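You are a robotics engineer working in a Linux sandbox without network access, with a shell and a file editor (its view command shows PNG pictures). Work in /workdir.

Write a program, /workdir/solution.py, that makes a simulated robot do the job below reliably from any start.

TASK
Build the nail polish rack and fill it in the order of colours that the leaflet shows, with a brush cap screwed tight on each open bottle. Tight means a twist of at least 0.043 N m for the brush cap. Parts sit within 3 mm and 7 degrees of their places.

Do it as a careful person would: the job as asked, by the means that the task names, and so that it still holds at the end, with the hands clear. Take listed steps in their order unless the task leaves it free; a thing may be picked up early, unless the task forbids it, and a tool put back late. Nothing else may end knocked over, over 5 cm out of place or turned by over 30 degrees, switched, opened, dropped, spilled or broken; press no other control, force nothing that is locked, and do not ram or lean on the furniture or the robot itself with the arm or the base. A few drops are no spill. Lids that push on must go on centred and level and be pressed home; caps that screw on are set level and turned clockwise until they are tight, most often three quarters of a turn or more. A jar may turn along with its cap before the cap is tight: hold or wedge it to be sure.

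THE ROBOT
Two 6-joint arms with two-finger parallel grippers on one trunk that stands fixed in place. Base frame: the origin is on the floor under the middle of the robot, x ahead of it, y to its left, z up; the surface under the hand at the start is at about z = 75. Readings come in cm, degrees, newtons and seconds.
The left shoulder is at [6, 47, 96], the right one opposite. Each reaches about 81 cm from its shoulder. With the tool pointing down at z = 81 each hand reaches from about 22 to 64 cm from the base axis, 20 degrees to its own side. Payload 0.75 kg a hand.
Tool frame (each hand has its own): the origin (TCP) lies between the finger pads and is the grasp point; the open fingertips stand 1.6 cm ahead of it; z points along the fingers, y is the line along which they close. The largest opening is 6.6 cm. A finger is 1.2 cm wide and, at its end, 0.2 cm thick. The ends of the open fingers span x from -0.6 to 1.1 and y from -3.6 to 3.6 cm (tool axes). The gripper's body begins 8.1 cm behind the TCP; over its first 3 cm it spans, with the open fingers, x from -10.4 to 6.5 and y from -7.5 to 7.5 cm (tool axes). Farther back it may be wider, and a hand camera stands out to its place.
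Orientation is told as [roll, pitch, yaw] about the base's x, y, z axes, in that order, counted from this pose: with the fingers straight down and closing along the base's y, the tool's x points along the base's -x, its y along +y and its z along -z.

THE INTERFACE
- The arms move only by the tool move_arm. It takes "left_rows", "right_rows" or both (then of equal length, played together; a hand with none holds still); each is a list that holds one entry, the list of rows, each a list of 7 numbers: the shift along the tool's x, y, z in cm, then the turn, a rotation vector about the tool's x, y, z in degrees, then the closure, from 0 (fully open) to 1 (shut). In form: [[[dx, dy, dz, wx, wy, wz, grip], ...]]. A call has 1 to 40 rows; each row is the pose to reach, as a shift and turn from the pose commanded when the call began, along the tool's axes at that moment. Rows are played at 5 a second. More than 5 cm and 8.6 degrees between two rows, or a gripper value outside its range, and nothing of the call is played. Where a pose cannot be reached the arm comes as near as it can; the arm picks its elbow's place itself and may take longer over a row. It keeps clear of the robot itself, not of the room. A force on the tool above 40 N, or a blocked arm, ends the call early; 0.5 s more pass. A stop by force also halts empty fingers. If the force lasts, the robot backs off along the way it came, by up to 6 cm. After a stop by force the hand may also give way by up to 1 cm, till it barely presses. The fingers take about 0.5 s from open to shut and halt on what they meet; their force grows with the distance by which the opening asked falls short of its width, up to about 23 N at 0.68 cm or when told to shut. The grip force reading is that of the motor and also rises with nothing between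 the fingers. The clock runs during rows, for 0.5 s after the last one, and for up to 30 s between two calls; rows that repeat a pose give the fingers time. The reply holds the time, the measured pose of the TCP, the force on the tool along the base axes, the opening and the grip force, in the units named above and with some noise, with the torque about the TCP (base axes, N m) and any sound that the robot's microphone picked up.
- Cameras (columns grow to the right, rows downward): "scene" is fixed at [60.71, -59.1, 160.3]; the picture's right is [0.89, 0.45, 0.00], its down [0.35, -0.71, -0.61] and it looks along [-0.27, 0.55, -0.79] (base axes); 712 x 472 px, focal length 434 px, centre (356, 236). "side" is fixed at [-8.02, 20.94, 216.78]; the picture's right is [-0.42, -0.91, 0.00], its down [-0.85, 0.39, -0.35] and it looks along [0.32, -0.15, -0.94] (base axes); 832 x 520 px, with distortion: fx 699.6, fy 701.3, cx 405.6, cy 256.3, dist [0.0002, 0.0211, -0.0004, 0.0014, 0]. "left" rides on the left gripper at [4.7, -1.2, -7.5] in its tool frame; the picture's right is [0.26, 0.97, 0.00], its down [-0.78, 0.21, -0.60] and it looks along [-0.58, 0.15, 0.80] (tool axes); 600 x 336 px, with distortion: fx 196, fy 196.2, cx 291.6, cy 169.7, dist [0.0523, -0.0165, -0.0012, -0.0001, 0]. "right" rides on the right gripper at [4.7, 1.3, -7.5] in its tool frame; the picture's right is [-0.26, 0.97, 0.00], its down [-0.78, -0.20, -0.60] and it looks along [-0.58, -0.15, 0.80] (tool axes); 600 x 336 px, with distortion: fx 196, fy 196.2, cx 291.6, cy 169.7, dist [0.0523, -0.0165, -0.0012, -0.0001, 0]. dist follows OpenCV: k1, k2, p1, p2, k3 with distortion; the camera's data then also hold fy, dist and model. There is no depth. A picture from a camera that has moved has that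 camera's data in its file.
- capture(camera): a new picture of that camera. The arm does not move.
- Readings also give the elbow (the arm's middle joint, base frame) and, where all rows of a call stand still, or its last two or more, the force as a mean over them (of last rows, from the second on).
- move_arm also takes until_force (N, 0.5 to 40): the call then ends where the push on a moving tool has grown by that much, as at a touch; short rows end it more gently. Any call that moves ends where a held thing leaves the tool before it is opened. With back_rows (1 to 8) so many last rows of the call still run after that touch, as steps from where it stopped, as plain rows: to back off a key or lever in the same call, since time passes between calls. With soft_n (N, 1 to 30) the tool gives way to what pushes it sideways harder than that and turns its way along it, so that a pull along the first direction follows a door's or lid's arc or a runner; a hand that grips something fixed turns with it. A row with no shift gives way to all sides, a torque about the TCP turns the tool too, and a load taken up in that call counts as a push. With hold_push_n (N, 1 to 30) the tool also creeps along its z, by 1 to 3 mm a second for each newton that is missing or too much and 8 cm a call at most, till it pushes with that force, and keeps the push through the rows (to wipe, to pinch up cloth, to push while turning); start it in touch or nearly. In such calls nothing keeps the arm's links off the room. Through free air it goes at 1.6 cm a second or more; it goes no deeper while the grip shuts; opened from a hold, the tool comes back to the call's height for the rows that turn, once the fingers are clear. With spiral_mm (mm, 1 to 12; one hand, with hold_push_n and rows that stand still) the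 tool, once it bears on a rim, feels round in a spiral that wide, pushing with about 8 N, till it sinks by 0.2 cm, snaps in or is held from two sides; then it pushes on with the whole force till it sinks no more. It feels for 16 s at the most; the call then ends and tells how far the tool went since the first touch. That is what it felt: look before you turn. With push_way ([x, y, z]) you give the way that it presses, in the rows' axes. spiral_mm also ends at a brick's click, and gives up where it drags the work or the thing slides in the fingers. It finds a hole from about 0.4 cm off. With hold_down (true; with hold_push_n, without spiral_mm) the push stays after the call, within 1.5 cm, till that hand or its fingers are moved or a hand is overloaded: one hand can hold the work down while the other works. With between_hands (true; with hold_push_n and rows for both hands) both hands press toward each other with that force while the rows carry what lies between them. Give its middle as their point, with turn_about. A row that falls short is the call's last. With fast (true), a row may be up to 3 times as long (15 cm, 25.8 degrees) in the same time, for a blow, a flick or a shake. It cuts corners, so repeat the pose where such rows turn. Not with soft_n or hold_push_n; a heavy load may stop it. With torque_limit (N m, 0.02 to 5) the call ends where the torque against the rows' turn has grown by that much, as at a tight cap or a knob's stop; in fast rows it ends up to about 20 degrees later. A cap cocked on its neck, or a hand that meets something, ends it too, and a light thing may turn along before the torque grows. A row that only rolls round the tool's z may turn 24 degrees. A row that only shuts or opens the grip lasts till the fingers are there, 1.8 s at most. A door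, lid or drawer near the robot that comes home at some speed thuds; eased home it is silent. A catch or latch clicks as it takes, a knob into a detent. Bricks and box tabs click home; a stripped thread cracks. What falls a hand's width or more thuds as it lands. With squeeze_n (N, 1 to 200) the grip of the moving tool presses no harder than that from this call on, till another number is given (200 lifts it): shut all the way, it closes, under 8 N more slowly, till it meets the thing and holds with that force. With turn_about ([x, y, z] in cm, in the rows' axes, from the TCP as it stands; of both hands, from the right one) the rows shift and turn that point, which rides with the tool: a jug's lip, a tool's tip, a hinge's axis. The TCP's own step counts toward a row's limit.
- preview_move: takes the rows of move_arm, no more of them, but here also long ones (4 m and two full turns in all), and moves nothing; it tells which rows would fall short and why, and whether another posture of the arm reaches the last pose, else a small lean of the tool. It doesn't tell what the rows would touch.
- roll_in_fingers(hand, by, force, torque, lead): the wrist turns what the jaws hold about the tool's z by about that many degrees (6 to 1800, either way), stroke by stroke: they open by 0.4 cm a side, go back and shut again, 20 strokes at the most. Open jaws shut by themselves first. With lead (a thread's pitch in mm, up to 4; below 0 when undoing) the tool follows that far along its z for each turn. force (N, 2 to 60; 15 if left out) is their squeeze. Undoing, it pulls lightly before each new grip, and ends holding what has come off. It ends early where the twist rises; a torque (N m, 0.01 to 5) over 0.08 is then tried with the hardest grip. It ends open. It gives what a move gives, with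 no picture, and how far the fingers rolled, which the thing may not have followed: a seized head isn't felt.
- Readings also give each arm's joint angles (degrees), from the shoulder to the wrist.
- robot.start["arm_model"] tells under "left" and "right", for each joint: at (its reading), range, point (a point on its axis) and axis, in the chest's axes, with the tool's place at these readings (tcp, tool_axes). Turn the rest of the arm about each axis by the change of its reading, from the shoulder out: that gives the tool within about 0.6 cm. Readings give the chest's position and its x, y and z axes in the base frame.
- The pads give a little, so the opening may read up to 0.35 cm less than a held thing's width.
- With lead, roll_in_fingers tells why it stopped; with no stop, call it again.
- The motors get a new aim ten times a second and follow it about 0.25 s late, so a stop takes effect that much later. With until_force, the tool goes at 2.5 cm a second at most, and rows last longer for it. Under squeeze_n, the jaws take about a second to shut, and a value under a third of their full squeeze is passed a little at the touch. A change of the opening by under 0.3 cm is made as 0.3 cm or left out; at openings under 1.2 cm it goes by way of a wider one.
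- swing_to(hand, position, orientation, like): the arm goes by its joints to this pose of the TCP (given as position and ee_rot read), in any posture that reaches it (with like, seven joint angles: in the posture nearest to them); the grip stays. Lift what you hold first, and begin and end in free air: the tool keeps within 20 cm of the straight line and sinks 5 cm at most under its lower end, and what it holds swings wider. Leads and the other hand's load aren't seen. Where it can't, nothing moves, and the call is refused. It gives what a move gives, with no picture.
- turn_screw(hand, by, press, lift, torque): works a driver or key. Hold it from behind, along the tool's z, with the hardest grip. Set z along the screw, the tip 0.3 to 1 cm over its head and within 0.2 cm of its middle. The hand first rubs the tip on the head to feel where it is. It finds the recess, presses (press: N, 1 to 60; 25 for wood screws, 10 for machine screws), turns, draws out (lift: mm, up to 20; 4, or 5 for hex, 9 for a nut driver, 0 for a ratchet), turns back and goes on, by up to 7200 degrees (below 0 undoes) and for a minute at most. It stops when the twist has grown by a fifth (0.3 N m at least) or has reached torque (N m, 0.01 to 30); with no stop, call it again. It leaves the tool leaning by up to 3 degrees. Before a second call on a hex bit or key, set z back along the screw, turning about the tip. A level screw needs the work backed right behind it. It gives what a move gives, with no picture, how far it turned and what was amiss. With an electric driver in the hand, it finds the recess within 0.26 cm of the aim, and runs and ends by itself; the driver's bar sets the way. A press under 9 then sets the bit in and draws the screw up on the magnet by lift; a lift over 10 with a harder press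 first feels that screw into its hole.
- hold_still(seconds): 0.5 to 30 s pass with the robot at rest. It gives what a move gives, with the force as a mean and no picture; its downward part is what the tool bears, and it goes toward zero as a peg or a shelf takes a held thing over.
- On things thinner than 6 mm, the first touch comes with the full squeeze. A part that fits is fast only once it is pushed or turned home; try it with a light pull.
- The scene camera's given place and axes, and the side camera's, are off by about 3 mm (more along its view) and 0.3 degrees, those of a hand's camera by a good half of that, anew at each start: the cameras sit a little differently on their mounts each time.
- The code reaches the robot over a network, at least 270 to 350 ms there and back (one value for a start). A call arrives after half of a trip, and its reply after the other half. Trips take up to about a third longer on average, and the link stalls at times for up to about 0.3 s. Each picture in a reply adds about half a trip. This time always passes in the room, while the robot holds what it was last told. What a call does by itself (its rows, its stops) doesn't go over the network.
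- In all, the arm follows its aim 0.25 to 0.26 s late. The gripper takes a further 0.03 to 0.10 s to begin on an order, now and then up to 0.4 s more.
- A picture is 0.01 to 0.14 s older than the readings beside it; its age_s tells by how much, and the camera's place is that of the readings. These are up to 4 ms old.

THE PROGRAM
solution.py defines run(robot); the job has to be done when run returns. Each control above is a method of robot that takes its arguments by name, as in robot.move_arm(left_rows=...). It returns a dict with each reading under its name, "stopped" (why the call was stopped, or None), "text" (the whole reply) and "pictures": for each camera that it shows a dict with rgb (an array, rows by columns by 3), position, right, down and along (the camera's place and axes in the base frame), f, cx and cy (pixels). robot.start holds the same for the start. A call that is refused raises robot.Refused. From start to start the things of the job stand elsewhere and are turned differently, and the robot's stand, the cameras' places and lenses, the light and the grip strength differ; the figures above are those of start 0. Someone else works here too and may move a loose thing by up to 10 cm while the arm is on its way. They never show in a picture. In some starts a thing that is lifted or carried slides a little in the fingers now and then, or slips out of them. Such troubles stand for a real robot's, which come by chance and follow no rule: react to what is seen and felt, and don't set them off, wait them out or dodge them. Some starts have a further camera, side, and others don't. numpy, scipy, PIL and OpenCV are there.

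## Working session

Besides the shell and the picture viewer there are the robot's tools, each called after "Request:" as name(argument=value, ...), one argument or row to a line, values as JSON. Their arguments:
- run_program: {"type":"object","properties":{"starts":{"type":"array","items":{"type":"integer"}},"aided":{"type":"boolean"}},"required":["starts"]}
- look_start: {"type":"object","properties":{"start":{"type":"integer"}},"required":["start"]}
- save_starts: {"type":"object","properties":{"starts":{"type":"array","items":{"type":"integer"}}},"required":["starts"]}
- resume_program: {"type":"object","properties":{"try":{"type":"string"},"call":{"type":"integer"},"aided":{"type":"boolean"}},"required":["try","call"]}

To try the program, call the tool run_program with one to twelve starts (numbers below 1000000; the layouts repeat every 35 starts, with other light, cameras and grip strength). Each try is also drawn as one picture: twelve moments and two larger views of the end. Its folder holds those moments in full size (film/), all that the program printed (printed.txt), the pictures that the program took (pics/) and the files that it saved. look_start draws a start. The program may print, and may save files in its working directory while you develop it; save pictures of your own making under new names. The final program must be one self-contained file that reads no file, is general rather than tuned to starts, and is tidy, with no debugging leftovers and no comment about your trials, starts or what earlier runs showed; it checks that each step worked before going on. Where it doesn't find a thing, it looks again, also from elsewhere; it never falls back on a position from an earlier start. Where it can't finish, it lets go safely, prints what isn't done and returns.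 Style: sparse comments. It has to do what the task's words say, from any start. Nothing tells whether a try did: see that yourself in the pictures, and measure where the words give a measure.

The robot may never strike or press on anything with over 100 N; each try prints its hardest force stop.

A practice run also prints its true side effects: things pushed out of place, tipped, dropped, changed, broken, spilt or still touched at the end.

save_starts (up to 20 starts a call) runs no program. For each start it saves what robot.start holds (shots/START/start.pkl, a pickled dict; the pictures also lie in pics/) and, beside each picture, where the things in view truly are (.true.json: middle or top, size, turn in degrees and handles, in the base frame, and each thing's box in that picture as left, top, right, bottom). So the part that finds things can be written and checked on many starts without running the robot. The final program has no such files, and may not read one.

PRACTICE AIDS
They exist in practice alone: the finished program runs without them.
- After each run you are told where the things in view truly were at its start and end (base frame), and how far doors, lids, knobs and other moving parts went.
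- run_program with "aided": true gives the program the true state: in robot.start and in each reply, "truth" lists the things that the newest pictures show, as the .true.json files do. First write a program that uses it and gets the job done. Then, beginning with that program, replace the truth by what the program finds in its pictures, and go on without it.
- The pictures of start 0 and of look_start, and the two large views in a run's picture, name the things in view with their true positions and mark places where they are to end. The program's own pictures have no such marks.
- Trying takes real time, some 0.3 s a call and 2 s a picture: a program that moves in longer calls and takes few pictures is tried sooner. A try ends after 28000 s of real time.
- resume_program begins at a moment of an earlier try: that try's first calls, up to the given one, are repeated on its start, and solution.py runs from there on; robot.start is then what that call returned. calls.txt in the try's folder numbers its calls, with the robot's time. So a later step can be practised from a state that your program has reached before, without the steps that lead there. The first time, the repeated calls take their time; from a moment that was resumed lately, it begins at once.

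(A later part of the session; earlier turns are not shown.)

```bash
cd /workdir && cat parts/f_arm.py parts/g_world.py
```

```text
# ---------------------------------------------------------------- arms

# Spreads of an arm's errors: its mount, its joints' zeros, their give under weight, and the tool on the wrist.
ARM_SPREAD = [0.5, 0.5, 0.5, 0.5, 0.5, 0.5, 1.5, 1.8, 1.8, 1.8, 1.8, 1.0,
              0, 0.12, 0.15, 0.5, 0.5, 0, 0.3, 0.3, 0.3, 1.8, 1.8, 1.8]
WANDER = np.array([0.05, 0.05, 0.05, 0.15, 0.15, 0.15])
NOT_WORTH_TURNING = np.array([0.04, 0.05, 0.07, 0.14, 0.1, 0.25])
GIVE = np.array([1.33, 0.216, 0.252, 5.5, 1.55, 5.5])  # degrees for each N m


class Play:
    """The band in which friction lets each joint rest off its command. Its width is learnt on the way."""

    SCATTER = np.array([0.1, 0.12, 0.15, 0.16, 0.15, 0.22])

    def __init__(self):
        self.scale = np.ones(6)
        self.P = np.tile(np.diag([1.0, 0.2 ** 2]), (6, 1, 1))

    def band(self, q):
        load = weight_torques(q)
        half = np.array([0.15, 0.05, 0.1, 0.1, 0.17, 0.15]) + np.array([0, 0.17, 0.07, 0, 0, 0]) * np.abs(load)
        return np.array([0, 0.17, 0.1, 2.0, 0.8, 0]) * load, half * self.scale

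    def command(self, q, sense):
        middle, half = self.band(q)
        return q - middle + sense * half

    def loosen(self, way):
        self.P[:, 0, 0] += min(way, 60) * 0.05 ** 2
        self.P[:, 1, 1] = np.minimum(self.P[:, 1, 1] + way * 0.006 ** 2, 0.2 ** 2)

    def learn(self, q, command, sense):
        """The command, corrected by where the joints that were driven have come to rest."""
        H = np.c_[np.ones(6), -sense * self.band(q)[1] / self.scale] * np.abs(sense)[:, None]
        PH = np.einsum('jab,jb->ja', self.P, H)
        gain = PH / (dots(H, PH) + self.SCATTER ** 2)[:, None]
        step = gain * (self.command(q, sense) - command)[:, None]
        self.P -= gain[:, :, None] * PH[:, None]
        self.scale = np.clip(self.scale + step[:, 1], 0.5, 1.8)
        return command + step[:, 0]


class Stance:
    """One reading of an arm."""

    def __init__(self, arm, T, joints):
        T = shift(-SHOULDER[arm.name]) @ T
        exact = inverse(T)
        self.q = exact if exact is not None and np.abs(exact - joints).max() < 1.5 else joints
        self.rest = inv(forward(self.q)) @ T
        self.load = weight_torques(self.q)


class Arm:
    def __init__(self, robot, known, name):
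        self.robot, self.known, self.name = robot, known, name
        self.part = known.block(ARM_SPREAD)
        self.wander_part = known.block(WANDER)
        self.eye_part = known.block([0.17, 0.17, 0.2, 0.2, 0.2, 0.2])
        self.stance = self.eye = self.held = self.view = None
        self.read(robot.start)
        self.eye = inv(self.reading) @ View(robot.start['pictures'][name]).given
        self.play, self.command, self.sense, self.grip = Play(), self.q.copy(), np.zeros(6), 0.0

    def read(self, reply):
        def value(key):
            return reply[f'{self.name}_{key}']
        side = -1 if self.name == 'left' else 1
        self.joints = np.array(value('joint angles'))[[0, 1, 3, 4, 5, 6]] * (side, 1, 1, side, 1, side)
        self.width = value('grip_width')
        roll, pitch, yaw = value('ee_rot')
        self.observe(pose(rz(yaw) @ ry(pitch) @ rx(roll) @ FINGERS_DOWN, value('position')))
        return reply

    def observe(self, reading):
        if self.stance:
            far, turned = gap(self.reading, reading)
            self.known.fade(self.wander_part, np.exp(-far / 25 - turned / 60 - 0.002), WANDER)
        self.reading, self.stance = reading, Stance(self, reading, self.joints)

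    @property
    def q(self):
        return self.stance.q

    @property
    def T(self):
        return self.pose_at(self.stance)

    @property
    def mount(self):
        return shift(SHOULDER[self.name]) @ twist(self.known.x[self.part][:6])

    def true_joints(self, q, load):
        errors = self.known.x[self.part]
        return q + errors[6:12] + errors[12:18] * load

    def tool(self, now=True):
        return twist(self.known.x[self.part][18:] + self.known.x[self.wander_part] * now)

    def pose_at(self, stance):
        return self.mount @ forward(self.true_joints(stance.q, stance.load)) @ stance.rest @ self.tool(stance is self.stance)

    def pose_of(self, q):
        return self.mount @ forward(self.true_joints(q, weight_torques(q))) @ self.tool()

    def jacobian(self, stance=None):
        stance = stance or self.stance
        T, mount = self.pose_at(stance), self.mount
        _, axes, points = links(self.true_joints(stance.q, stance.load))
        axes = axes @ mount[:3, :3].T
        joints = np.hstack([cross(apply(mount, points), axes) * RAD, axes]).T
        J = self.known.own(self.wander_part, T) * (stance is self.stance)
        J[:, self.part] = np.hstack([adjoint(mount), joints, joints * stance.load, adjoint(T)])
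        return J

    def solve(self, T, exact=True):
        """Joint readings at which the tool truly stands at T, or None."""
        true = inverse(inv(self.mount) @ T @ inv(self.tool()))
        if true is None:
            return None
        q = true - self.known.x[self.part][6:12]
        if exact:
            q = q - self.known.x[self.part][12:18] * weight_torques(q)
        return q

    def look(self):
        self.view = View(self.robot.capture(camera=self.name)['pictures'][self.name], self)
        return self.view

    def send(self, commands, grips=None, **options):
        """Play joint commands as rows."""
        rows, back = [], inv(forward(self.command))
        for k, command in enumerate(commands):
            self.grip = self.grip if grips is None else float(grips[min(k, len(grips) - 1)])
            rows.append([*map(float, untwist(back @ forward(command))), self.grip])
        reply = self.read(self.robot.move_arm(**{f'{self.name}_rows': [rows]}, **options))
        self.command = np.array(commands[-1])
        return reply

    def commands_for(self, path, bias=0.0):
        """Commands that make up for friction along a path of joint angles, in steps that a row allows."""
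        commands, at, self.sense = [self.command], self.q, np.zeros(6)
        ahead = np.array([*path[2:], path[-1], path[-1]])[:len(path)]
        bias = np.broadcast_to(bias, (len(path), 6))
        for q, soon, extra in zip([at, *path], [ahead[0], *ahead], [bias[0], *bias]):
            turning = np.abs(soon - at) > NOT_WORTH_TURNING
            self.sense = np.where(turning, np.sign(soon - at), self.sense)
            at = np.where((q - at) * self.sense > 0, q, at)
            lead = 0.8 if len(commands) == 1 else 1
            last, command = commands[-1], self.play.command(at, lead * self.sense) + extra
            far, turned = gap(forward(last), forward(command))
            count = int(max(far / 4.6, turned / 7.9, np.abs(command - last).max() / 14)) + 1
            commands += [last + (command - last) * (k + 1) / count for k in range(count)]
        return commands[1:]

    def follow(self, path, free=True, bias=0.0, **options):
        start = self.reading
        commands = self.commands_for(path, bias)
        for k in range(0, len(commands), 40):
            reply = self.send(commands[k:k + 40], **options)
            if reply['stopped']:
                self.command = self.play.command(self.q, 0)
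                self.play.P[:, 0, 0] = 1
                return reply
        far, turned = gap(start, self.reading)
        self.play.loosen(far + turned / 3)
        if free:
            self.command = self.play.learn(self.q, self.command, self.sense)
        return reply

    def sweep(self, stops, speed=1.0):
        """Go through these joint angles, easing in and out."""
        stops = np.array([self.q, *stops])
        rows = [0.0]
        for a, b in zip(stops, stops[1:]):
            poses = [forward(a + (b - a) * s) for s in np.linspace(0, 1, 5)]
            rows.append(rows[-1] + 1e-3 + 4 * max(max(np.divide(gap(A, B), (4.2, 7.4))) for A, B in zip(poses, poses[1:])))
        count = int(rows[-1] / speed) + 3
        pace = np.minimum(1, np.minimum(np.arange(1, count + 1) / 2.0, np.arange(count, 0, -1) ** 1.5 / 5.0))
        along = np.cumsum(pace) / pace.sum() * rows[-1]
        return self.follow(np.array([np.interp(along, rows, stops[:, j]) for j in range(6)]).T)

    def path_to(self, T, shares):
        start = self.T
        path = [self.solve(between(start, T, s)) for s in shares]
        if any(q is None for q in path):
            raise Failed('a pose is out of reach')
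        return path

    def line(self, T, step=1.0, **options):
        """Go straight to T."""
        far, turned = gap(self.T, T)
        count = int(max(far / step, turned / (3 * step))) + 2
        return self.follow(self.path_to(T, 1 - (1 - np.arange(1, count + 1) / count) ** 1.6), **options)

    def press(self, T, point, force, sway=0.0, twirl=0.0):
        """Go to T and bear down on a point, in such a way that the soft joints do not push it aside.
        Meanwhile these joints can sway the point (cm) and twirl the tool about the upright (degrees)."""
        _, axes, points = links(self.q)
        moves = cross(axes, point - apply(self.mount, points))
        bias = -GIVE * moves[:, 2] * force / 100
        if not sway:
            return self.line(T, 0.3, free=False, bias=bias)
        soft = GIVE > 1
        J = np.hstack([moves * RAD, axes * (0.03, 0.03, 0.1)]).T * soft
        time = np.arange(1, 17)
        size = np.sin(np.minimum(time / 15, 1) * np.pi) ** 0.5
        wanted = np.zeros((16, 6))
        wanted[:, 0], wanted[:, 1], wanted[:, 5] = sway * np.cos(time), sway * np.sin(time), 0.1 * twirl * np.sin(1.45 * time)
        bias = bias + size[:, None] * wanted @ J @ np.linalg.inv(J.T @ J + 0.05 ** 2 * np.eye(6))
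        return self.follow(self.path_to(T, np.minimum(time / 13, 1)), False, bias)

    def miss(self, T, point=(0, 0, 0)):
        """How far a point of the tool is from where it would be with the tool at T (world axes)."""
        return apply(self.T, point) - apply(T, point)

    def trim(self, T, within=0.1, point=(0, 0, 0), tries=4, weights=(1, 1, 0.5)):
        for _ in range(tries):
            if norm(self.miss(T, point) * weights) < within and gap(self.T, T)[1] < 0.7:
                break
            self.line(T, 0.3)

    def open_to(self, width, **options):
        return self.send([self.command] * 2, [float(np.clip(1 - width / OPEN, 0, 1))], **options)


# ---------------------------------------------------------------- the room, and ways through it

ROOM = np.array([solid((15, 140), both(120), (TABLE - 20, TABLE)), solid((-40, 18), both(62), (70, 83.2))])
PARKED = {'left': np.array([8.0, -20, 115, 0, 80, 0]), 'right': np.array([-8.0, -20, 115, 0, 80, 0])}


def limb(a, b, radius):
    return pose(frame(b - a, UP + 0.01 * EY), a), np.array([rod(radius, (-radius, norm(b - a) + radius))])


def forearm_skin(arm, q):
    elbow, wrist = links(q)[2][2:4]
    middle = elbow + np.linspace(0, 1, 7)[:, None] * (wrist - elbow)
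    return apply(arm.mount, (middle[:, None] + 3.5 * np.vstack([np.eye(3), -np.eye(3)])).reshape(-1, 3))


def arm_skin(arm, q, tool_points):
    return np.vstack([apply(arm.pose_of(q), tool_points), forearm_skin(arm, q)])


def joint_room(q):
    """Degrees left to the nearest limit."""
    return -np.inf if q is None else min((q - JOINT_LOW).min(), (JOINT_HIGH - q).min())


class World:
    def __init__(self, robot):
        self.robot, self.known = robot, Filter()
        self.arms = {name: Arm(robot, self.known, name) for name in SHOULDER}
        self.things, self.fixtures = [], [(pose(), ROOM)]

    def add(self, kind, shape, T, spread, colour=None):
        self.things.append(Thing(self.known, kind, shape, T, spread, colour))
        return self.things[-1]

    def all(self, kind):
        return [t for t in self.things if t.kind == kind]

    def other(self, arm):
        return next(a for a in self.arms.values() if a is not arm)

    def body_of(self, arm, stance=None, width=None):
        stance = stance or arm.stance
        shoulder, _, elbow, wrist = apply(arm.mount, links(stance.q)[2][:4])
        return [(arm.pose_at(stance), gripper_solids(arm.width if width is None else width)),
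                limb(shoulder, elbow, 4.5), limb(elbow, wrist, 3.5)]

    def obstacles(self, arm=None, without=()):
        placed = self.fixtures + [(t.T, t.shape.solids) for t in self.things if t not in without]
        return Solids(placed + (self.body_of(self.other(arm)) if arm else []))

    def blockers(self, view):
        placed = [(t.T, t.shape.solids) for t in self.things] + self.fixtures[1:]
        if view.arm is None or view.stance is view.arm.stance:
            placed += [part for arm in self.arms.values() if arm is not view.arm for part in self.body_of(arm)]
        return Solids(placed or self.fixtures)

    def raised(self, arm, q, height, back=0.0):
        T = arm.pose_of(q)
        home = unit((SHOULDER[arm.name] - T[:3, 3]) * (1, 1, 0))
        for inward in (0, 0.15, 0.4, 0.8, 1.5):
            found = arm.solve(shift(height * UP + (height * inward + back) * home) @ T)
            if joint_room(found) > -4:
                return found
        return q - np.array([0, 1.2 * height, 0, 0, 0, 0])

    def route(self, arm, goal):
        """Joint angles to go through so that the arm and what it holds stay clear of everything, or None."""
        solids = self.obstacles(arm, [arm.held])
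        points = gripper_skin(arm.width)[::2]
        if arm.held:
            points = np.vstack([points, apply(arm.held.local, arm.held.shape.skin)])

        def room(q):
            return solids.distance(arm_skin(arm, q, points), 3.0).min()

        ends = [(arm.pose_of(q)[:3, 3], min(room(q), 2.5) - 0.25) for q in (arm.q, goal)]

        def shortfall(a, b):
            far, turned = gap(forward(a), forward(b))
            worst = 0.0
            for s in np.linspace(0, 1, int(max(far / 1.5, turned / 8, np.abs(b - a).max() / 8)) + 3)[1:]:
                q = a + (b - a) * s
                at = arm.pose_of(q)[:3, 3]
                worst = max(worst, min(2.5, *(least + 0.25 * norm(at - p) for p, least in ends)) - room(q))
            return worst

        low, high = sorted(p[2] for p, _ in ends)
        best = (np.inf, None)
        levels = (low + 3, high + 3, high + 6, high + 10, high + 15, high + 22, high + 30)
        for back, level in [(0, None), *itertools.product((0, 8, 16), levels)]:
            stops = [arm.q, goal]
            if level is not None:
                stops[1:1] = [self.raised(arm, q, max(level - p[2], 0), back) for q, (p, _) in zip(stops, ends)]
            worst = max(shortfall(a, b) for a, b in zip(stops, stops[1:]))
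            if worst < best[0]:
                best = (worst, stops[1:])
            if worst == 0:
                break
        return best[1] if best[0] < 1.5 else None

    def go(self, arm, goal, speed=1.0):
        q = goal if goal.ndim == 1 else arm.solve(goal)
        if joint_room(q) < -5:
            raise Failed('a pose is out of reach')
        if np.abs(q - arm.q).max() < 0.3:
            return
        other = self.other(arm)
        stops = self.route(arm, q) if self.apart(arm, q) > 3 else None
        if stops is None and not self.parked(other):
            self.park(other)
        stops = stops or self.route(arm, q)
        if stops is None:
            raise Failed('there is no free way')
        if arm.sweep(stops, speed)['stopped']:
            raise Failed('the arm was stopped on its way')

    def apart(self, arm, q):
        """How far the arm would be from the other one."""
        return Solids(self.body_of(self.other(arm))).distance(arm_skin(arm, q, gripper_skin(arm.width)), 8).min()

    def parked(self, arm):
        return np.abs(arm.q - PARKED[arm.name]).max() < 6

    def park(self, arm):
        if not self.parked(arm):
            stops = self.route(arm, PARKED[arm.name])
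            if stops is None or arm.sweep(stops)['stopped']:
                raise Failed('an arm cannot be drawn back')

    def viewpoint(self, arm, solids, target, distance, direction, roll, room=3.0):
        """Joint angles that put the arm's camera at a distance and direction from a point, or None."""
        ray = -unit(np.asarray(direction, float))
        away = unit((target - SHOULDER[arm.name]) * (1, 1, 0))
        aim = frame(unit(np.array([-0.4, -0.14 * np.sign(arm.eye[1, 3]), 1])), -EX)
        R = frame(ray, away + 0.3 * UP) @ rz(roll) @ aim.T
        q = arm.solve(pose(R, target - distance * ray - R @ arm.eye[:3, 3]))
        if joint_room(q) < 0 or solids.distance(arm_skin(arm, q, gripper_skin(arm.width)), room + 1).min() < room:
            return None
        return q

    def vantage(self, arm, thing, distances=(16, 22, 28), unlike=()):
        """Joint angles from which the arm's camera sees a thing well, and from another side than before."""
        middle = apply(thing.T, thing.shape.solids[:, :3].mean(0))
        solids, view = self.obstacles(arm, [arm.held]), copy.copy(arm.view)
        blockers = Solids([(t.T, t.shape.solids) for t in self.things] + self.fixtures[1:] + self.body_of(self.other(arm)))
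        view.arm, size = None, np.ptp(thing.shape.skin, axis=0).max()
        scale = np.repeat([1, 2 / size / RAD], 3) * 0.3

        def cost(q):
            view.given = arm.pose_of(q) @ arm.eye
            sight = Sight(view, thing.shape.edges[::2], inv(view.given) @ thing.T, blockers)
            if sight.count < 8:
                return np.inf
            J = sight.lay(np.zeros(6))[2] * scale
            left = np.trace(np.linalg.inv(np.eye(6) + J.T @ (J * sight.share[:, None]) * min(1, 40 / sight.count)))
            alike = sum(max(0, 1 - angle(view.given[:3, 3] - middle, p - middle) / 60) for p in unlike)
            return np.log(left) + 1.5 * alike + np.abs(q - arm.q).max() / 250

        found = [(cost(arm.q) - 0.4, arm.q)] if self.apart(arm, arm.q) > 3 else []
        for distance, around, up in itertools.product(distances, range(0, 360, 30), (15, 32, 50, 70)):
            direction = heading(around + up) + np.tan(up * RAD) * UP
            for roll in (0, 60, -60, 120, -120, 180):
                q = self.viewpoint(arm, solids, middle, distance, direction, roll)
                if q is not None and self.apart(arm, q) > 4:
                    found.append((cost(q), q))
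                    break
        return [q for value, q in sorted(found, key=lambda f: f[0]) if value < np.inf]

    def turn_to(self, arm, thing, **options):
        """Bring the arm's camera to see a thing, without making the other arm move."""
        for q in self.vantage(arm, thing, **options)[:4]:
            stops = [] if q is arm.q else self.route(arm, q)
            if stops is not None:
                return not stops or not arm.sweep(stops)['stopped']
        return False

    def find_fingers(self, arm, view):
        """Refine where the camera sits on the hand."""
        match = fit(self.known, arm, finger_edges(), [View.unmasked(view)])
        if match and match.support > 0.6:
            believe(self.known, match)
            view.mask_fingers()

    def track(self, thing, views, least=0.5):
        """Refine a thing's pose. True if it was found, False if it is not there, None if it is out of sight."""
        match = fit(self.known, thing, thing.shape.edges, views, self.blockers, thing.likeness)
        if match is None or match.total < 12:
            return None
        found = match.support > least and match.surprise < 45
        log('     ', str(thing), 'b%.1f n%d s%.2f x%.0f' % (match.blur, match.total, match.support, match.surprise), '' if found else 'NO')  #dbg
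        if found:
            believe(self.known, match)
        return found

    def look(self, *arms):
        """New pictures, in which the base and the trays show where the cameras are."""
        views = [arm.look() for arm in arms]
        for mark in self.all('base') + self.all('tray'):
            self.track(mark, views, 0.6)
        return views
```

```bash
cd /workdir && cat parts/h_find.py parts/i_plan.py parts/j_handle.py
```

```text
# ---------------------------------------------------------------- finding flat things

class Plan:
    """A square map of one level plane."""

    def __init__(self, middle, reach, z, cell):
        self.middle, self.z, self.cell, self.half = np.array(middle[:2], float), z, cell, int(reach / cell)
        steps = np.arange(-self.half, self.half + 1) * cell
        y, x = np.meshgrid(steps, steps)
        self.points = np.dstack([x + middle[0], y + middle[1], np.full_like(x, z)])

    def shown(self, view, image):
        """The image laid on the map, and how good the view of each cell is."""
        seen = apply(inv(view.T), self.points)
        uv = view.pixels(seen)
        far = np.linalg.norm(seen, axis=2)
        usable = view.shows(uv) & (seen[..., 2] > 0.45 * far)
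        return view.sample(image, uv), usable * ((view.T[2, 3] - self.z) / far) ** 6 * (view.focal[0] / far) ** 2

    def slopes(self, views, blur):
        total, weight = np.zeros(self.points.shape[:2] + (2,)), 1e-6
        for view in views:
            light, good = self.shown(view, np.log(view.image.mean(2) + 15))
            good = cv2.erode(good, np.ones((5, 5)))
            slopes = np.dstack(np.gradient(cv2.GaussianBlur(light, (0, 0), blur / self.cell)))
            total += np.clip(slopes * blur / self.cell / 0.08, -1, 1) * good[..., None]
            weight = weight + good
        return (total / weight[..., None]).astype(np.float32)


def scan(plan, slopes, rectangles, yaws, count=4):
    """Best places (score, pose) for a pattern of rectangles: x and y limits, how the inside compares, weight."""
    size, c = 2 * plan.half + 1, plan.half
    pad = int(max(np.abs([x + y for x, y, *_ in rectangles]).max(), 1) / plan.cell) + 2
    best, best_yaw = np.full((size, size), -np.inf, np.float32), np.zeros((size, size))
    total = sum(2 * (np.ptp(x) + np.ptp(y)) * w for x, y, _, w in rectangles) / plan.cell
    for yaw in yaws:
        R = rz(yaw)[:2, :2]
        back = np.c_[R.T, c - R.T @ (c, c)]
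        turned = np.pad(cv2.warpAffine(slopes, back, (size, size), flags=cv2.WARP_INVERSE_MAP | cv2.INTER_LINEAR) @ R.astype(np.float32),
                        ((pad, pad), (pad, pad), (0, 0)))
        sums = {False: (turned[..., 0].cumsum(1), turned[..., 1].cumsum(0))}
        sums[True] = (np.abs(turned[..., 0]).cumsum(1), np.abs(turned[..., 1]).cumsum(0))
        score = 0
        for x, y, sense, weight in rectangles:
            (x0, x1), (y0, y1) = (np.round(np.array(k) / plan.cell).astype(int) + pad for k in (x, y))
            across, along = sums[sense == EITHER]

            def at(image, i, j):
                return image[i:i + size, j:j + size]
            low = at(across, x0, y1) - at(across, x0, y0) + at(along, x1, y0) - at(along, x0, y0)
            high = at(across, x1, y1) - at(across, x1, y0) + at(along, x1, y1) - at(along, x0, y1)
            score = score + weight * (low + high if sense == EITHER else sense * (low - high))
        score = cv2.warpAffine(np.float32(score / total), back, (size, size))
        best_yaw[score > best] = yaw
        best = np.maximum(best, score)
    found = []
    for _ in range(count):
        i, j = np.unravel_index(best.argmax(), best.shape)
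        found.append((float(best[i, j]), pose(rz(best_yaw[i, j]), plan.points[i, j])))
        cv2.circle(best, (int(j), int(i)), int(2.5 / plan.cell), -np.inf, -1)
    return found


BASE_PATTERN = [((s - 0.6, s + 0.6), SLOT_Y, DARKER, 1.0) for s in both(SLOT_X)] + [(both(10), both(8.8), EITHER, 0.3)]
TRAY_PATTERN = [(both(TRAY_HALF[0]), both(TRAY_HALF[1]), DARKER, 1.0)]
TIER_PATTERN = [((c - 1.4, c + 1.4), both(1.4), DARKER, 1.0) for c in (-POCKET_PITCH, 0, POCKET_PITCH)]
TIER_PATTERN += [((c - 0.4, c + 0.4), both(0.85), DARKER, 1.0) for c in both(SLOT_X)] + [(both(9.4), both(2.1), BRIGHTER, 0.5)]


# ---------------------------------------------------------------- choosing grasps

MOST_TILT = 62


class Grasps:
    """All ways to pinch one kind of thing, as tool poses in the thing's frame."""

    def __init__(self, shape, *families):
        found = []
        for point, depth, width, closings, leans, cost in families:
            for closing, tilt in itertools.product(closings, leans):
                pointing = turn(heading(closing) * tilt) @ -UP
                T = pose(frame(pointing, cross(heading(closing), pointing)), point) @ shift(-PAD_X, 0, depth - TIP)
                found.append((T, width, cost, len(closings) > 4))
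        self.T, self.width, self.cost, self.round = (np.array([f[k] for f in found]) for k in range(4))
        self.own, self.checked = Solids([(pose(), shape.solids)]), {}

    def fits(self, k):
        if k not in self.checked:
            self.checked[k] = self.own.distance(apply(self.T[k], gripper_skin(self.width[k] + 0.6)), 0.3).min() > 0.1
        return self.checked[k]


def tilts(most, step=7.5):
    return np.arange(-most, most + (most < 180), step)


ALL_ROUND, SQUARE = range(0, 360, 15), (0, 90, 180, 270)
BODY_GRASPS = [((0, 0, z), 0.7, 2 * BODY_HALF, SQUARE, tilts(180), cost) for z, cost in ((2.1, 0), (2.55, 0.1), (3.0, 0.4))]
GRASPS = {
    SIDE: Grasps(SIDE, *[((0, y, z), 0.9, 0.6, (0, 180), tilts(60), cost)
                         for y, z, cost in ((0.6, -1.0, 0), (2.2, -0.8, 0.2), (-1, -1.2, 0.4), (4, 0.6, 0.6))]),
    TIER: Grasps(TIER, *[((x, 0, 0.3), 0.65, 4.2, (90, 270), tilts(60), 0.3 * abs(x)) for x in (0, -1.5, 1.5, -3, 3)]),
    BOTTLE[False]: Grasps(BOTTLE[False], *BODY_GRASPS, ((0, 0, 4.4), 0.35, 2 * NECK_RADIUS, ALL_ROUND, tilts(180, 15), 2.5)),
    BOTTLE[True]: Grasps(BOTTLE[True], *BODY_GRASPS, ((0, 0, 5.3), 0.8, 2 * CAP_RADIUS, ALL_ROUND, tilts(180, 15), 0.8)),
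    CAP: Grasps(CAP, *[((0, 0, 1.8), depth, 2 * CAP_RADIUS, ALL_ROUND, tilts(180), cost) for depth, cost in ((0.95, 0), (0.6, 0.2))])}
SKIN_MARGIN = np.minimum(0.08 + 0.05 * (TIP - gripper_skin(0)[:, 2]), 0.8)


def way_out(T):
    """Upward, but between the fingers."""
    return unit(UP - T[2, 1] * T[:3, 1])


def backed(T, height):
    return shift(height * way_out(T)) @ T


def clearance(solids, T, opening):
    """The room that the hand has at T and on its way there."""
    skin = apply(T, gripper_skin(opening))
    room = (solids.distance(skin, 1.4) - SKIN_MARGIN).min()
    for height in (0.9, 2.0, 4.0):
        if room > -0.3:
            room = min(room, (solids.distance(skin + height * way_out(T), 1.4) - SKIN_MARGIN).min())
    return room


class Station:
    """A pose of a thing, with what it costs to take it there or to let it go there."""

    def __init__(self, world, thing, T, solids, taking, weight, goal=None):
        self.world, self.T, self.solids, self.taking, self.goal = world, T, solids, taking, goal
        self.grasps, self.costs, self.rooms = GRASPS[thing.shape], {}, {}
        self.tools = T @ self.grasps.T
        tilt = np.arccos(np.clip(-self.tools[:, 2, 2], -1, 1)) / RAD
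        self.least = np.where(tilt < MOST_TILT, weight * (tilt / 40) ** 2 + (self.tools[:, 2, 1] / 0.35) ** 2, np.inf)

    def opening(self, k):
        """The best opening for a grasp and the room that it leaves."""
        if k not in self.rooms:
            best = (-np.inf, 0)
            for extra in (1.8, 1.2, 0.8) if self.taking else (1.2, 0.7):
                opening = min(self.grasps.width[k] + extra, OPEN)
                inside = extra / 2 - (0.25 if self.taking else 0)
                if inside > best[0]:
                    best = max(best, (min(clearance(self.solids, self.tools[k], opening), inside), opening))
            self.rooms[k] = best
        return self.rooms[k]

    def cost(self, arm, k):
        if (arm, k) not in self.costs:
            self.costs[arm, k] = self.least[k] + self.strain(arm, k)
        return self.costs[arm, k]

    def strain(self, arm, k):
        q = arm.solve(self.tools[k])
        reach = joint_room(q)
        if reach < 0 or joint_room(arm.solve(backed(self.tools[k], 5))) < -3 or not self.grasps.fits(k):
            return np.inf
        room = self.opening(k)[0]
        if room < -0.15 or self.solids.distance(forearm_skin(arm, q)).min() < 1.5:
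            return np.inf
        return max(0, 1 - reach / 14) ** 2 * 1.5 + max(0, 1 - room / 0.4) ** 2 * 1.5


class Leg:
    """One carry: which hand takes a thing how, and where it sets it down."""

    def __init__(self, cost=np.inf, arm=None, k=None, start=None, end=None):
        self.cost, self.arm, self.k, self.start, self.end = cost, arm, k, start, end


def best_leg(arms, start, ends, bound=np.inf, shunned=lambda arm, k: 0):
    least = np.array([start.least + end.least + start.grasps.cost for end in ends])
    best = Leg(bound)
    for index in np.argsort(least, None):
        e, k = divmod(int(index), least.shape[1])
        if least[e, k] >= best.cost:
            break
        for arm in arms:
            cost = start.grasps.cost[k] + shunned(arm, k) + start.cost(arm, k)
            if cost + ends[e].least[k] < best.cost:
                cost += ends[e].cost(arm, k)
                if cost < best.cost:
                    best = Leg(cost, arm, k, start, ends[e])
    return best


# ---------------------------------------------------------------- taking things and putting them down

PECKS = 0.15 * np.array([(0, 0), (0, 0), (1, 0), (-1, 0), (0, 1), (0, -1), (0, 0)])


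class Lost(Failed):
    """A thing is not where it was thought to be."""


class Place:
    """Where a thing is to go. Its lowest point leads, and meets a rim at each of the heights in mouths."""

    def __init__(self, holder, local, lead=(0, 0, 0), mouths=(), sway=0.0, twirl=0.0, slack=0.3):
        self.holder, self.local, self.lead, self.mouths = holder, local, np.array(lead, float), mouths
        self.sway, self.twirl, self.slack = sway, twirl, slack

    @property
    def T(self):
        return self.local if self.holder is None else self.holder.T @ self.local

    def offset(self, thing):
        return apply(thing.T, self.lead) - apply(self.T, self.lead)

    def rise(self, thing):
        """How far any part of the thing stands above where it belongs."""
        return (apply(thing.T, thing.shape.skin) - apply(self.T, thing.shape.skin))[:, 2].max()


def confirm(world, thing, views, spread):
    """Look for a thing where it should be, then around there."""
    found = world.track(thing, views)
    if found is False:
        thing.doubt(spread)
        found = world.track(thing, views, 0.6)
    return found


def take(world, thing, leg):
    arm, grasps, k = leg.arm, leg.start.grasps, leg.k
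    width, opening = grasps.width[k], leg.start.opening(k)[1]

    def tool(height):
        return backed(thing.T @ grasps.T[k], height)

    arm.open_to(opening)
    world.go(arm, tool(5.5))
    for height, step in ((2.0, 0.8), (0, 0.5)):
        thing.doubt((0.05, 0.05, 0.02, 0.3, 0.3, 1))
        if confirm(world, thing, world.look(arm), (0.6, 0.6, 0.2, 3, 3, 12)) is False:
            raise Lost(f'the {thing} is not where it was')
        if height and norm(arm.miss(tool(5.5))) > 0.5:
            arm.line(tool(5.0))
        arm.line(tool(height), step)
    arm.trim(tool(0), 0.14, tries=3)
    held = untwist(inv(arm.T) @ thing.T @ grasps.T[k]) * (1, 0, 1, 0, 1, 0)
    log('at grasp', arm.miss(tool(0)), state(arm))  #dbg
    arm.send([arm.command] * 4, [1 - (opening + width) / 2 / OPEN, 1 - width / OPEN, 1])
    if abs(arm.width + 0.1 - width) > 0.3:
        arm.open_to(opening)
        arm.line(backed(arm.T, 5))
        raise Lost(f'the {thing} is not between the fingers')
    thing.put(twist(held) @ inv(grasps.T[k]), (0.12, 0.03, 0.12, 1.2, 2.5, 4 if grasps.round[k] else 1.2), arm)
    arm.held = thing
    arm.line(shift(0, 0, 1.6) @ arm.T, 0.5)
    arm.line(backed(arm.T, 2.5))
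    check_hold(world, arm, [arm])
    log('in hand', untwist(thing.local @ grasps.T[k]), thing.spread_from(arm, (0, 0, 0)), arm.width)  #dbg


def check_hold(world, arm, eyes):
    """See that the hand still has its thing, and how."""
    thing = arm.held
    if arm.width < 0.25:
        arm.held = None
        thing.hand_over(None)
        raise Lost(f'the {thing} has slipped out of the fingers')
    thing.doubt((0.03, 0.005, 0.03, 0.1, 0.6, 0.1))
    return confirm(world, thing, world.look(*eyes), (0.4, 0.02, 0.4, 1, 10, 1))


def put(world, thing, leg, watched=False):
    arm, place = leg.arm, leg.end.goal
    eyes = [arm]

    def tool(height, aside=(0, 0)):
        return shift(aside[0], aside[1], height) @ place.T @ inv(thing.local)

    def height():
        return place.offset(thing)[2]

    def observe(watch):
        if watch and len(eyes) == 1 and world.turn_to(world.other(arm), thing, unlike=[arm.view.T[:3, 3]]):
            eyes.append(world.other(arm))
        check_hold(world, arm, eyes)

    def press(to, aside, force, sway=0.0):
        before = height()
        arm.press(tool(to, aside), apply(thing.T, place.lead), force, sway, sway * place.twirl)
        log('press', to, force, sway, place.offset(thing), state(arm))  #dbg
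        return before - height()

    def enter(mouth, aside):
        arm.line(tool(mouth + 0.3, aside), 0.4)
        arm.trim(tool(mouth + 0.3, aside), 0.08, apply(thing.local, place.lead), weights=(1, 1, 0.3))
        log('near', place.offset(thing))  #dbg
        press(mouth - 0.5, aside, 0, place.sway)
        for force in (1.5, 2.5):
            if height() > mouth - 0.4:
                press(height() - 0.2, aside, force, 0.2)
        return height() < mouth - 0.4

    def sink():
        force = 1.0
        while height() > 0.05 and force < 6:
            if press(max(height() - 0.4, -0.15), place.offset(thing), force, 0.15 * (force > 1 and height() > 0.2)) < 0.1:
                force += 2
        arm.line(arm.T, free=False)

    top = max(place.mouths, default=0)
    world.go(arm, tool(top + 3))
    observe(False)
    for attempt, aside in enumerate(PECKS @ place.T[:2, :2].T):
        arm.line(tool(top + 0.9), 0.5)
        observe(watched or attempt)
        log('hover', place.offset(thing), thing.spread_from(place.holder or arm, place.lead))  #dbg
        checkpoint(world, 'hover')  #dbg
        if all(enter(mouth, aside) for mouth in place.mouths):
            sink()
        thing.doubt((0.05, 0.01, 0.05, 0.5, 2, 0.5))
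        observe(False)
        log('sunk', place.offset(thing), gap(thing.T, place.T)[1], place.rise(thing))  #dbg
        if place.rise(thing) < place.slack:
            return let_go(arm, place.holder, leg.end.opening(leg.k)[1])
        arm.line(tool(top + 0.5, place.offset(thing)), 0.3)
    raise Failed(f'the {thing} does not go in')


def let_go(arm, holder, opening):
    thing, arm.held = arm.held, None
    thing.hand_over(holder)
    arm.send([arm.command] * 4, [1 - arm.width / OPEN, 1 - (arm.width + opening) / 2 / OPEN, 1 - opening / OPEN])
    arm.line(backed(arm.T, 5), 0.6)
    thing.doubt((0.08, 0.08, 0.08, 1, 1, 1))


# ---------------------------------------------------------------- the rack's places

SIDE_HEIGHT, ROW_Y = BASE_TOP - SIDE_FOOT, np.mean(SLOT_Y)


def tier_pose(row):
    return shift(0, ROW_Y + row * ROW_PITCH, SIDE_HEIGHT + SIDE_STEP + row * ROW_RISE + 0.8)


def side_places(base, x):
    return [Place(base, shift(x, ROW_Y, SIDE_HEIGHT), (0, 0, -4.4), [1.0], 0.12, 3)]


def tier_places(base, row):
    return [Place(base, tier_pose(row) @ pose(rz(a)), (0, 0, -0.8), [TAB_HEIGHT], 0.15, 6) for a in (0, 180)]


def bottle_places(base, row, column):
    pocket = tier_pose(row) @ shift(column * POCKET_PITCH, 0, 0.8 - POCKET_DEPTH)
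    return [Place(base, pocket @ pose(rz(a)), mouths=[POCKET_DEPTH], twirl=20) for a in SQUARE]


def cap_places(bottle):
    mouths = [NECK_TOP - BRUSH_TIP - CAP_SEAT, NECK_TOP - CAP_SEAT]
    return [Place(bottle, flat(0, 0, CAP_SEAT, a), (0, 0, BRUSH_TIP), mouths, slack=0.7) for a in ALL_ROUND]


def direct_leg(world, thing, places):
    solids = world.obstacles(without=[thing])
    ends = [Station(world, thing, place.T, solids, False, 1.0, place) for place in places]
    return best_leg(world.arms.values(), Station(world, thing, thing.T, solids, True, 0.5), ends)
```

```bash
cd /workdir && cat src/harness.py src/xc.py src/xd.py src/x5.py build.py lib.py lg dev.py
```

```text
import pickle, os, io, time, traceback
np.set_printoptions(precision=2, suppress=True, linewidth=200)
LOGF = None
def log(*a):
    global LOGF
    if LOGF is None: LOGF = open('log.txt', 'w')
    print(*[('%.2f' % x if isinstance(x, float) else x) for x in a], file=LOGF, flush=True)
def registry():
    r = {k: v for k, v in globals().items() if isinstance(v, (type, Shape)) and getattr(v, '__module__', __name__) == Shape.__module__}
    for k, d in globals().items():
        if isinstance(d, dict) and not k.startswith('_'):
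            r.update({f'{k}[{j}]': v for j, v in d.items() if isinstance(v, Shape)})
    return r
class Counted:
    def __init__(s, robot, n=0): s.r = robot; s.n = n; s.start = robot.start; s.Refused = robot.Refused; s.truth = robot.start.get('truth'); s.time = 0; s.last = None
    def __getattr__(s, k):
        f = getattr(s.r, k)
        def call(**a):
            s.n += 1; r = f(**a); s.last = r; s.time = r.get('time', s.time)
            if r.get('truth'): s.truth = r['truth']
            if r.get('stopped'): log('   #%d stopped:' % s.n, r['stopped'])
            for l in r['text'].split('\n'):
                if l and not l.startswith(('time','left_','right_','left joints','right joints','chest','truth','stops so','stopped')) and k!='capture': log('   #%d' % s.n, l[:400])
            return r
        return call
def dump(obj, path):
    reg = {id(v): k for k, v in registry().items()}
    class P(pickle.Pickler):
        def persistent_id(s, o):
            if isinstance(o, (Counted,)): return 'robot'
            return reg.get(id(o))
    with open(path, 'wb') as f: P(f).dump(obj)
def undump(path, robot):
    reg = dict(registry(), robot=robot)
    class U(pickle.Unpickler):
        def persistent_load(s, k): return reg[k]
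    return U(open(path, 'rb')).load()
def checkpoint(W, name):
    dump(W, 'ck_%04d.pkl' % W.robot.n); log('== ck', W.robot.n, name, 't=%.0f' % W.robot.time, 'cpu=%.0f' % time.process_time())
def resumed(robot):
    if robot.start.get('time', 1) == 0: return None
    d, n = open('/workdir/resume.txt').read().split()
    return undump('/workdir/runs/%s/ck_%04d.pkl' % (d, int(n)), Counted(robot, int(n)))
def tpose(t): return flat(*t['centre'],t['yaw'])
def get(W,n): return [t for t in W.robot.truth if t['name']==n]
def see(W,arms,things,tag=''):
    V=[a.look() for a in arms]; o=[]
    for t in things:
        m=W.track(t,V)
        if m: o.append('%s b%.1f n%d s%.2f x%.0f%s'%(t.kind,m.blur,m.total,m.support,m.surprise,'' if m.taken else ' NO'))
    log('#%d'%W.robot.n,tag,*o); return V
def setup(robot):
    W=World(Counted(robot)); B=get(W,'polish rack base')[0]
    base=W.base=W.add('base',BASE,flat(*B['centre'][:2],75.75,B['yaw']),(.3,.3,.02,.03,.03,1))
    for t in get(W,'pocket tier'): W.add('tier',TIER,tpose(t),(.2,.2,.2,3,3,1))
    for t in get(W,'stepped side'): W.add('side',SIDE,tpose(t),(.2,.2,.1,1,1,1))
    W.truth0=W.robot.truth
    for t in get(W,'polish bottle'): W.fixtures.append((shift(t['centre']),np.array([rod(1.9,(-3,3.6))])))
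    W.fixtures.append((shift(base.at[0]+17,base.at[1],75),np.array([solid((0,20),both(24),(0,28))])))
    vs=[View(robot.start['pictures']['scene'])]
    for h,y in(('left',33),('right',-28)):
        p=Plan((44,base.at[1]+y),28,75.6,.5); W.add('tray',TRAY[h],scan(p,p.slopes(vs,.6),TRAY_PATTERN,range(-6,7,3),1)[0][1],(1,1,.02,.03,.03,2))
    for a in W.arms.values(): a.sweep([W.raised(a,a.q,6),PARKED[a.name]])
    for h,a in W.arms.items():
        sy=1 if h=='left' else -1; home=lambda p,k:UP+k*unit((SHOULDER[h]-p)*(1,1,0)); tray=base.at+(0,sy*30,0); n=0
        for p,d,k,rolls in((base.at,32,.5,(0,70,140)),((base.at+tray)/2,30,0,(120,-130)),(base.at,24,.8,(-100,-30)),(tray,28,0,(-40,40,130))):
            for r in rolls:
                q=W.viewpoint(a,p,d,home(p,k),r)
                if q is None: continue
                W.go(a,q); v,=see(W,[a],[base]+W.all('tray')+W.all('tier')+W.all('side'),'cal'); n+=1
                if n<4: W.find_fingers(a,v)
        W.park(a)
    for t in W.things: log(t.kind,t.at,yaw_of(t.T))
    checkpoint(W,'calibrated'); return W
def state(a,T=None):
    r=a.robot.last; h=a.name
    return 'miss %s e %s F %s w %.2f g %.0f'%(None if T is None else np.r_[a.miss(T),turn_of(a.T[:3,:3]@T[:3,:3].T)],a.q-a.command,r.get(h+'_mean force',r[h+'_ft_force']),a.width,r[h+'_grasp_force'])
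def tilted(tilt,towards,closing):
    """tool rotation: pointing down, leaning so that it points along +towards; y along closing"""
    z=-UP*np.cos(tilt*RAD)+np.asarray(towards,float)*np.sin(tilt*RAD); return frame(z,cross(closing,z))
def tip_at(R,p): return pose(R,p)@shift(-PAD_X,0,-TIP)
def tru(W,name,near):
    L=get(W,name)
    if not L: return None
    t=min(L,key=lambda t:norm(np.array(t['centre'])-near)); return t['centre'],t['yaw'],t['tilt']
def pick(W,a,t,G,opening,lift=3,squeeze=200,spread=(.15,.05,.15,1.5,3,1.5)):
    W.go(a,shift(0,0,5)@t.T@G); a.open_to(opening); see(W,[a],[t],'pre')
    a.line(shift(0,0,1.5)@t.T@G); see(W,[a],[t],'near'); T=t.T@G
    a.line(T,.5); log('down',state(a,T)); a.trim(T,.12,tries=2); log('trim',state(a,T))
    L=inv(a.T)@t.T; a.open_to(0,squeeze_n=squeeze); log('shut',state(a,T)); L[1,3]=inv(G)[1,3]
    t.put(L,spread,a); a.held=t; T=shift(0,0,lift)@a.T; a.line(T,.5); log('lift',state(a,T)); see(W,[a],[t],'held'); log('in hand',untwist(t.local@G),t.spread_from(a,(0,0,0)))
def observer(W,b,p,ideal,dist=(20,25,30)):
    best=None
    for d in dist:
        for az in range(0,360,20):
            for el in(25,35,50):
                dv=heading(az)*np.cos(el*RAD)+UP*np.sin(el*RAD); c=angle(dv,ideal)+d*2
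                if best and c>best[0]: continue
                for r in(0,180,90,-90):
                    q=W.viewpoint(b,p,d,dv,r,3)
                    if q is not None: best=(c,q); break
    W.go(b,best[1])
def pack(v,tag=''): return (tag,v.arm.name,dict(rgb=v.rgb,f=v.focal[0],fy=v.focal[1],cx=v.centre[0]+.5,cy=v.centre[1]+.5,dist=v.lens,position=v.given[:3,3],right=v.given[:3,0],along=v.given[:3,2]),v.T,None)
def nearest_view(W,b,p,ideal,dist,room=1.5):
    S=W.obstacles(b)
    C=[(angle(dv,ideal)+3*abs(d-dist),d,dv) for d in(dist,dist+3,dist+6) for az in range(0,360,15) for el in range(-10,90,10) for dv in[heading(az)*np.cos(el*RAD)+UP*np.sin(el*RAD)]]
    for c,d,dv in sorted(C,key=lambda x:x[0])[:300]:
        for r in range(0,360,30):
            q=W.viewpoint(b,S,p,d,dv,r,room)
            if q is not None: log('view',c,d,dv,r,q); return q

def study(W,b,t,dirs,name):
    a=W.other(b); L=[]; TS=[]; p=apply(t.T,(0,0,2))
    for d,dv in dirs:
        q=nearest_view(W,b,p,dv,d); st=W.route(b,q)
        if st is None: continue
        b.sweep(st); V=W.look(b,a); L+=[pack(v) for v in V]; TS+=[t.T,t.T]
    pickle.dump((TS,None,None,L),open(name+'.pkl','wb')); W.park(b)
COL='red orange yellow green teal blue purple pink brown'.split()
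def carry(W,t,places,watched=False):
    t0=time.process_time(); leg=direct_leg(W,t,places); k=leg.k
    log('LEG',str(t),leg.cost,leg.arm.name,leg.start.grasps.width[k],'tilts',angle(leg.start.tools[k][:3,2],-UP),angle(leg.end.tools[k][:3,2],-UP),leg.start.opening(k),leg.end.opening(k),time.process_time()-t0)
    take(W,t,leg); put(W,t,leg,watched); W.track(t,W.look(leg.arm)); log('END',leg.end.goal.offset(t),gap(t.T,leg.end.goal.T)[1],tru(W,{'tier':'pocket tier','bottle':'polish bottle','cap':'brush cap','side':'stepped side'}[t.kind],t.at))
    return leg
def run(robot):
    W=resumed(robot); a=W.arms['left']; b=W.arms['right']; base=W.base; by=lambda c:[t for t in W.things if t.colour==c][0]
    t=by('brown'); leg=direct_leg(W,t,bottle_places(base,1,1)); take(W,t,leg)
    W.go(b,shift(np.array([30,-2,95])-t.at)@b.T); study(W,a,t,((11,(0,1,0)),(11,(1,.6,.1)),(11,(-1,.6,.1))),'bottle')
    put(W,t,leg); checkpoint(W,'brown')
    cap=W.add('cap',CAP,shift(57.3,-4.9,75.9),(.1,.1,.1,1,1,1)); W.turn_to(b,cap); V=W.look(b); best=(0,None)
    for s in(92,-92):
        cap.put(pose(rz(126)@ry(s),(57.3,-4.9,75.9))@shift(0,0,-.3),(.15,.15,.05,1,1,2)); m=fit(W.known,cap,CAP.edges,V,W.blockers); log(s,m.support)
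        best=max(best,(m.support,cap.T),key=lambda x:x[0])
    cap.put(best[1],(.15,.15,.05,1,1,2)); W.track(cap,V); W.cap=cap
    leg=direct_leg(W,cap,cap_places(by('pink'))); k=leg.k
    log('LEG',leg.cost,leg.arm.name,'tilts',angle(leg.start.tools[k][:3,2],-UP),angle(leg.end.tools[k][:3,2],-UP),leg.start.opening(k),leg.end.opening(k))
    take(W,cap,leg); c=leg.arm; W.go(c,shift(np.array([34,0,97])-leg.end.T[:3,3])@leg.end.tools[k])
    study(W,W.other(c),cap,((11,(0,1,0)),(11,(1,.6,.1)),(11,(-1,.6,.1)),(11,(0,-1,0))),'cap'); W.leg=(c.name,k,leg.end.goal.local,leg.end.opening(k)); checkpoint(W,'cap held')
import sys,glob
parts=sorted(glob.glob('/workdir/parts/[a-z]_*.py'))
def source(extra=(),debug=True):
    s=''.join(open(p).read() for p in parts)
    if not debug: s=''.join(l for l in s.splitlines(True) if not l.rstrip().endswith('#dbg'))
    return s+''.join('\n\n'+open('/workdir/'+e).read() for e in extra)
if __name__=='__main__':
    open('/workdir/solution.py','w').write(source(sys.argv[1:],len(sys.argv)>1))
import build,pickle,sys,glob,json,os,time
exec(compile(build.source(),'/workdir/v/lib_src.py','exec')); open('/workdir/v/lib_src.py','w').write(build.source())
from mont import mont
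from dev import load,truth
np.set_printoptions(precision=2,suppress=True,linewidth=190)
def log(*a): pass
class Stub:
    def __init__(s,start): s.start=start
def dot(im,uv,col,k=1,r=.6):
    for u in uv:
        if np.abs(u).max()<3000: cv2.circle(im,(int(((u[0]+.5)*k-.5)*16),int(((u[1]+.5)*k-.5)*16)),int(r*16),col,-1,cv2.LINE_AA,4)
def big(v,k=1,g=.75):
    im=np.clip(255*(v.rgb[...,::-1]/255.)**g,0,255).astype(np.uint8)
    return cv2.resize(im,None,fx=k,fy=k,interpolation=cv2.INTER_CUBIC) if k!=1 else im
def views(path):
    x,P,st,L=pickle.load(open(path,'rb')); out=[]
    for tag,h,p,T,j in L:
        v=View(p); v.given=T; v.tag=tag; v.h=h; out.append(v)
    return st,out
def ortho(v,T,xr,yr,res,g=.7):
    """picture of the plane z=0 of frame T; x right, y up"""
    X,Y=np.meshgrid(np.arange(xr[0],xr[1],1/res),np.arange(yr[1],yr[0],-1/res)); uv=v.project(apply(T,np.dstack([X,Y,0*X]))).astype(np.float32)
    return cv2.remap(big(v,1,g),uv,None,cv2.INTER_CUBIC)
def grid(im,xr,yr,res,step=1):
    for x in np.arange(np.ceil(xr[0]),xr[1],step):
        cv2.putText(im,'%d'%x,(int((x-xr[0])*res)-4,im.shape[0]-3),0,.35,(0,255,255),1)
        for y in np.arange(np.ceil(yr[0]),yr[1],step): cv2.circle(im,(int(round((x-xr[0])*res)),int(round((yr[1]-y)*res))),1,(0,0,255),-1)
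    for y in np.arange(np.ceil(yr[0]),yr[1],step): cv2.putText(im,'%d'%y,(1,int((yr[1]-y)*res)+4),0,.35,(0,255,255),1)
    return im
#!/bin/bash
# lg RUN [grep pattern]
f=$(ls -d /workdir/runs/$1*| head -1)/log.txt
grep -E "${2:-.}" $f | sed -E 's/miss None //; s/ e \[[^]]*\]//; s/np.float64\(([-0-9.]{1,5})[0-9]*\)/\1/g; s/  */ /g; s/\[ /[/g; s/([ [-])0\./\1./g' | cut -c1-${3:-150}
import pickle, json, glob, numpy as np, cv2
def load(s): return pickle.load(open(f'/workdir/shots/{s}/start.pkl','rb'))
def truth(s):
    T={}
    for f in glob.glob(f'/workdir/shots/{s}/pics/*.true.json'):
        for t in json.load(open(f))['things']:
            T[(t['name'],tuple(t['centre']))]=t
    return list(T.values())
def proj(p,P):
    P=np.asarray(P,float); d=P-np.asarray(p['position'])
    z=d@np.asarray(p['along']); x=d@np.asarray(p['right'])/z; y=d@np.asarray(p['down'])/z
    if 'dist' in p:
        k1,k2,p1,p2,k3=p['dist']; r2=x*x+y*y; g=1+k1*r2+k2*r2*r2+k3*r2**3
        x,y=x*g+2*p1*x*y+p2*(r2+2*x*x), y*g+p1*(r2+2*y*y)+2*p2*x*y
    return np.stack([p['cx']+p['f']*x,p['cy']+p.get('fy',p['f'])*y],-1)
def rect(p,z,x0,x1,y0,y1,res):
    xs=np.arange(x1,x0,-1/res); ys=np.arange(y1,y0,-1/res)
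    X,Y=np.meshgrid(xs,ys,indexing='ij')
    uv=proj(p,np.stack([X,Y,np.full_like(X,z)],-1)).astype(np.float32)
    return cv2.remap(np.ascontiguousarray(p['rgb'][...,::-1]),uv[...,0],uv[...,1],cv2.INTER_CUBIC)
```

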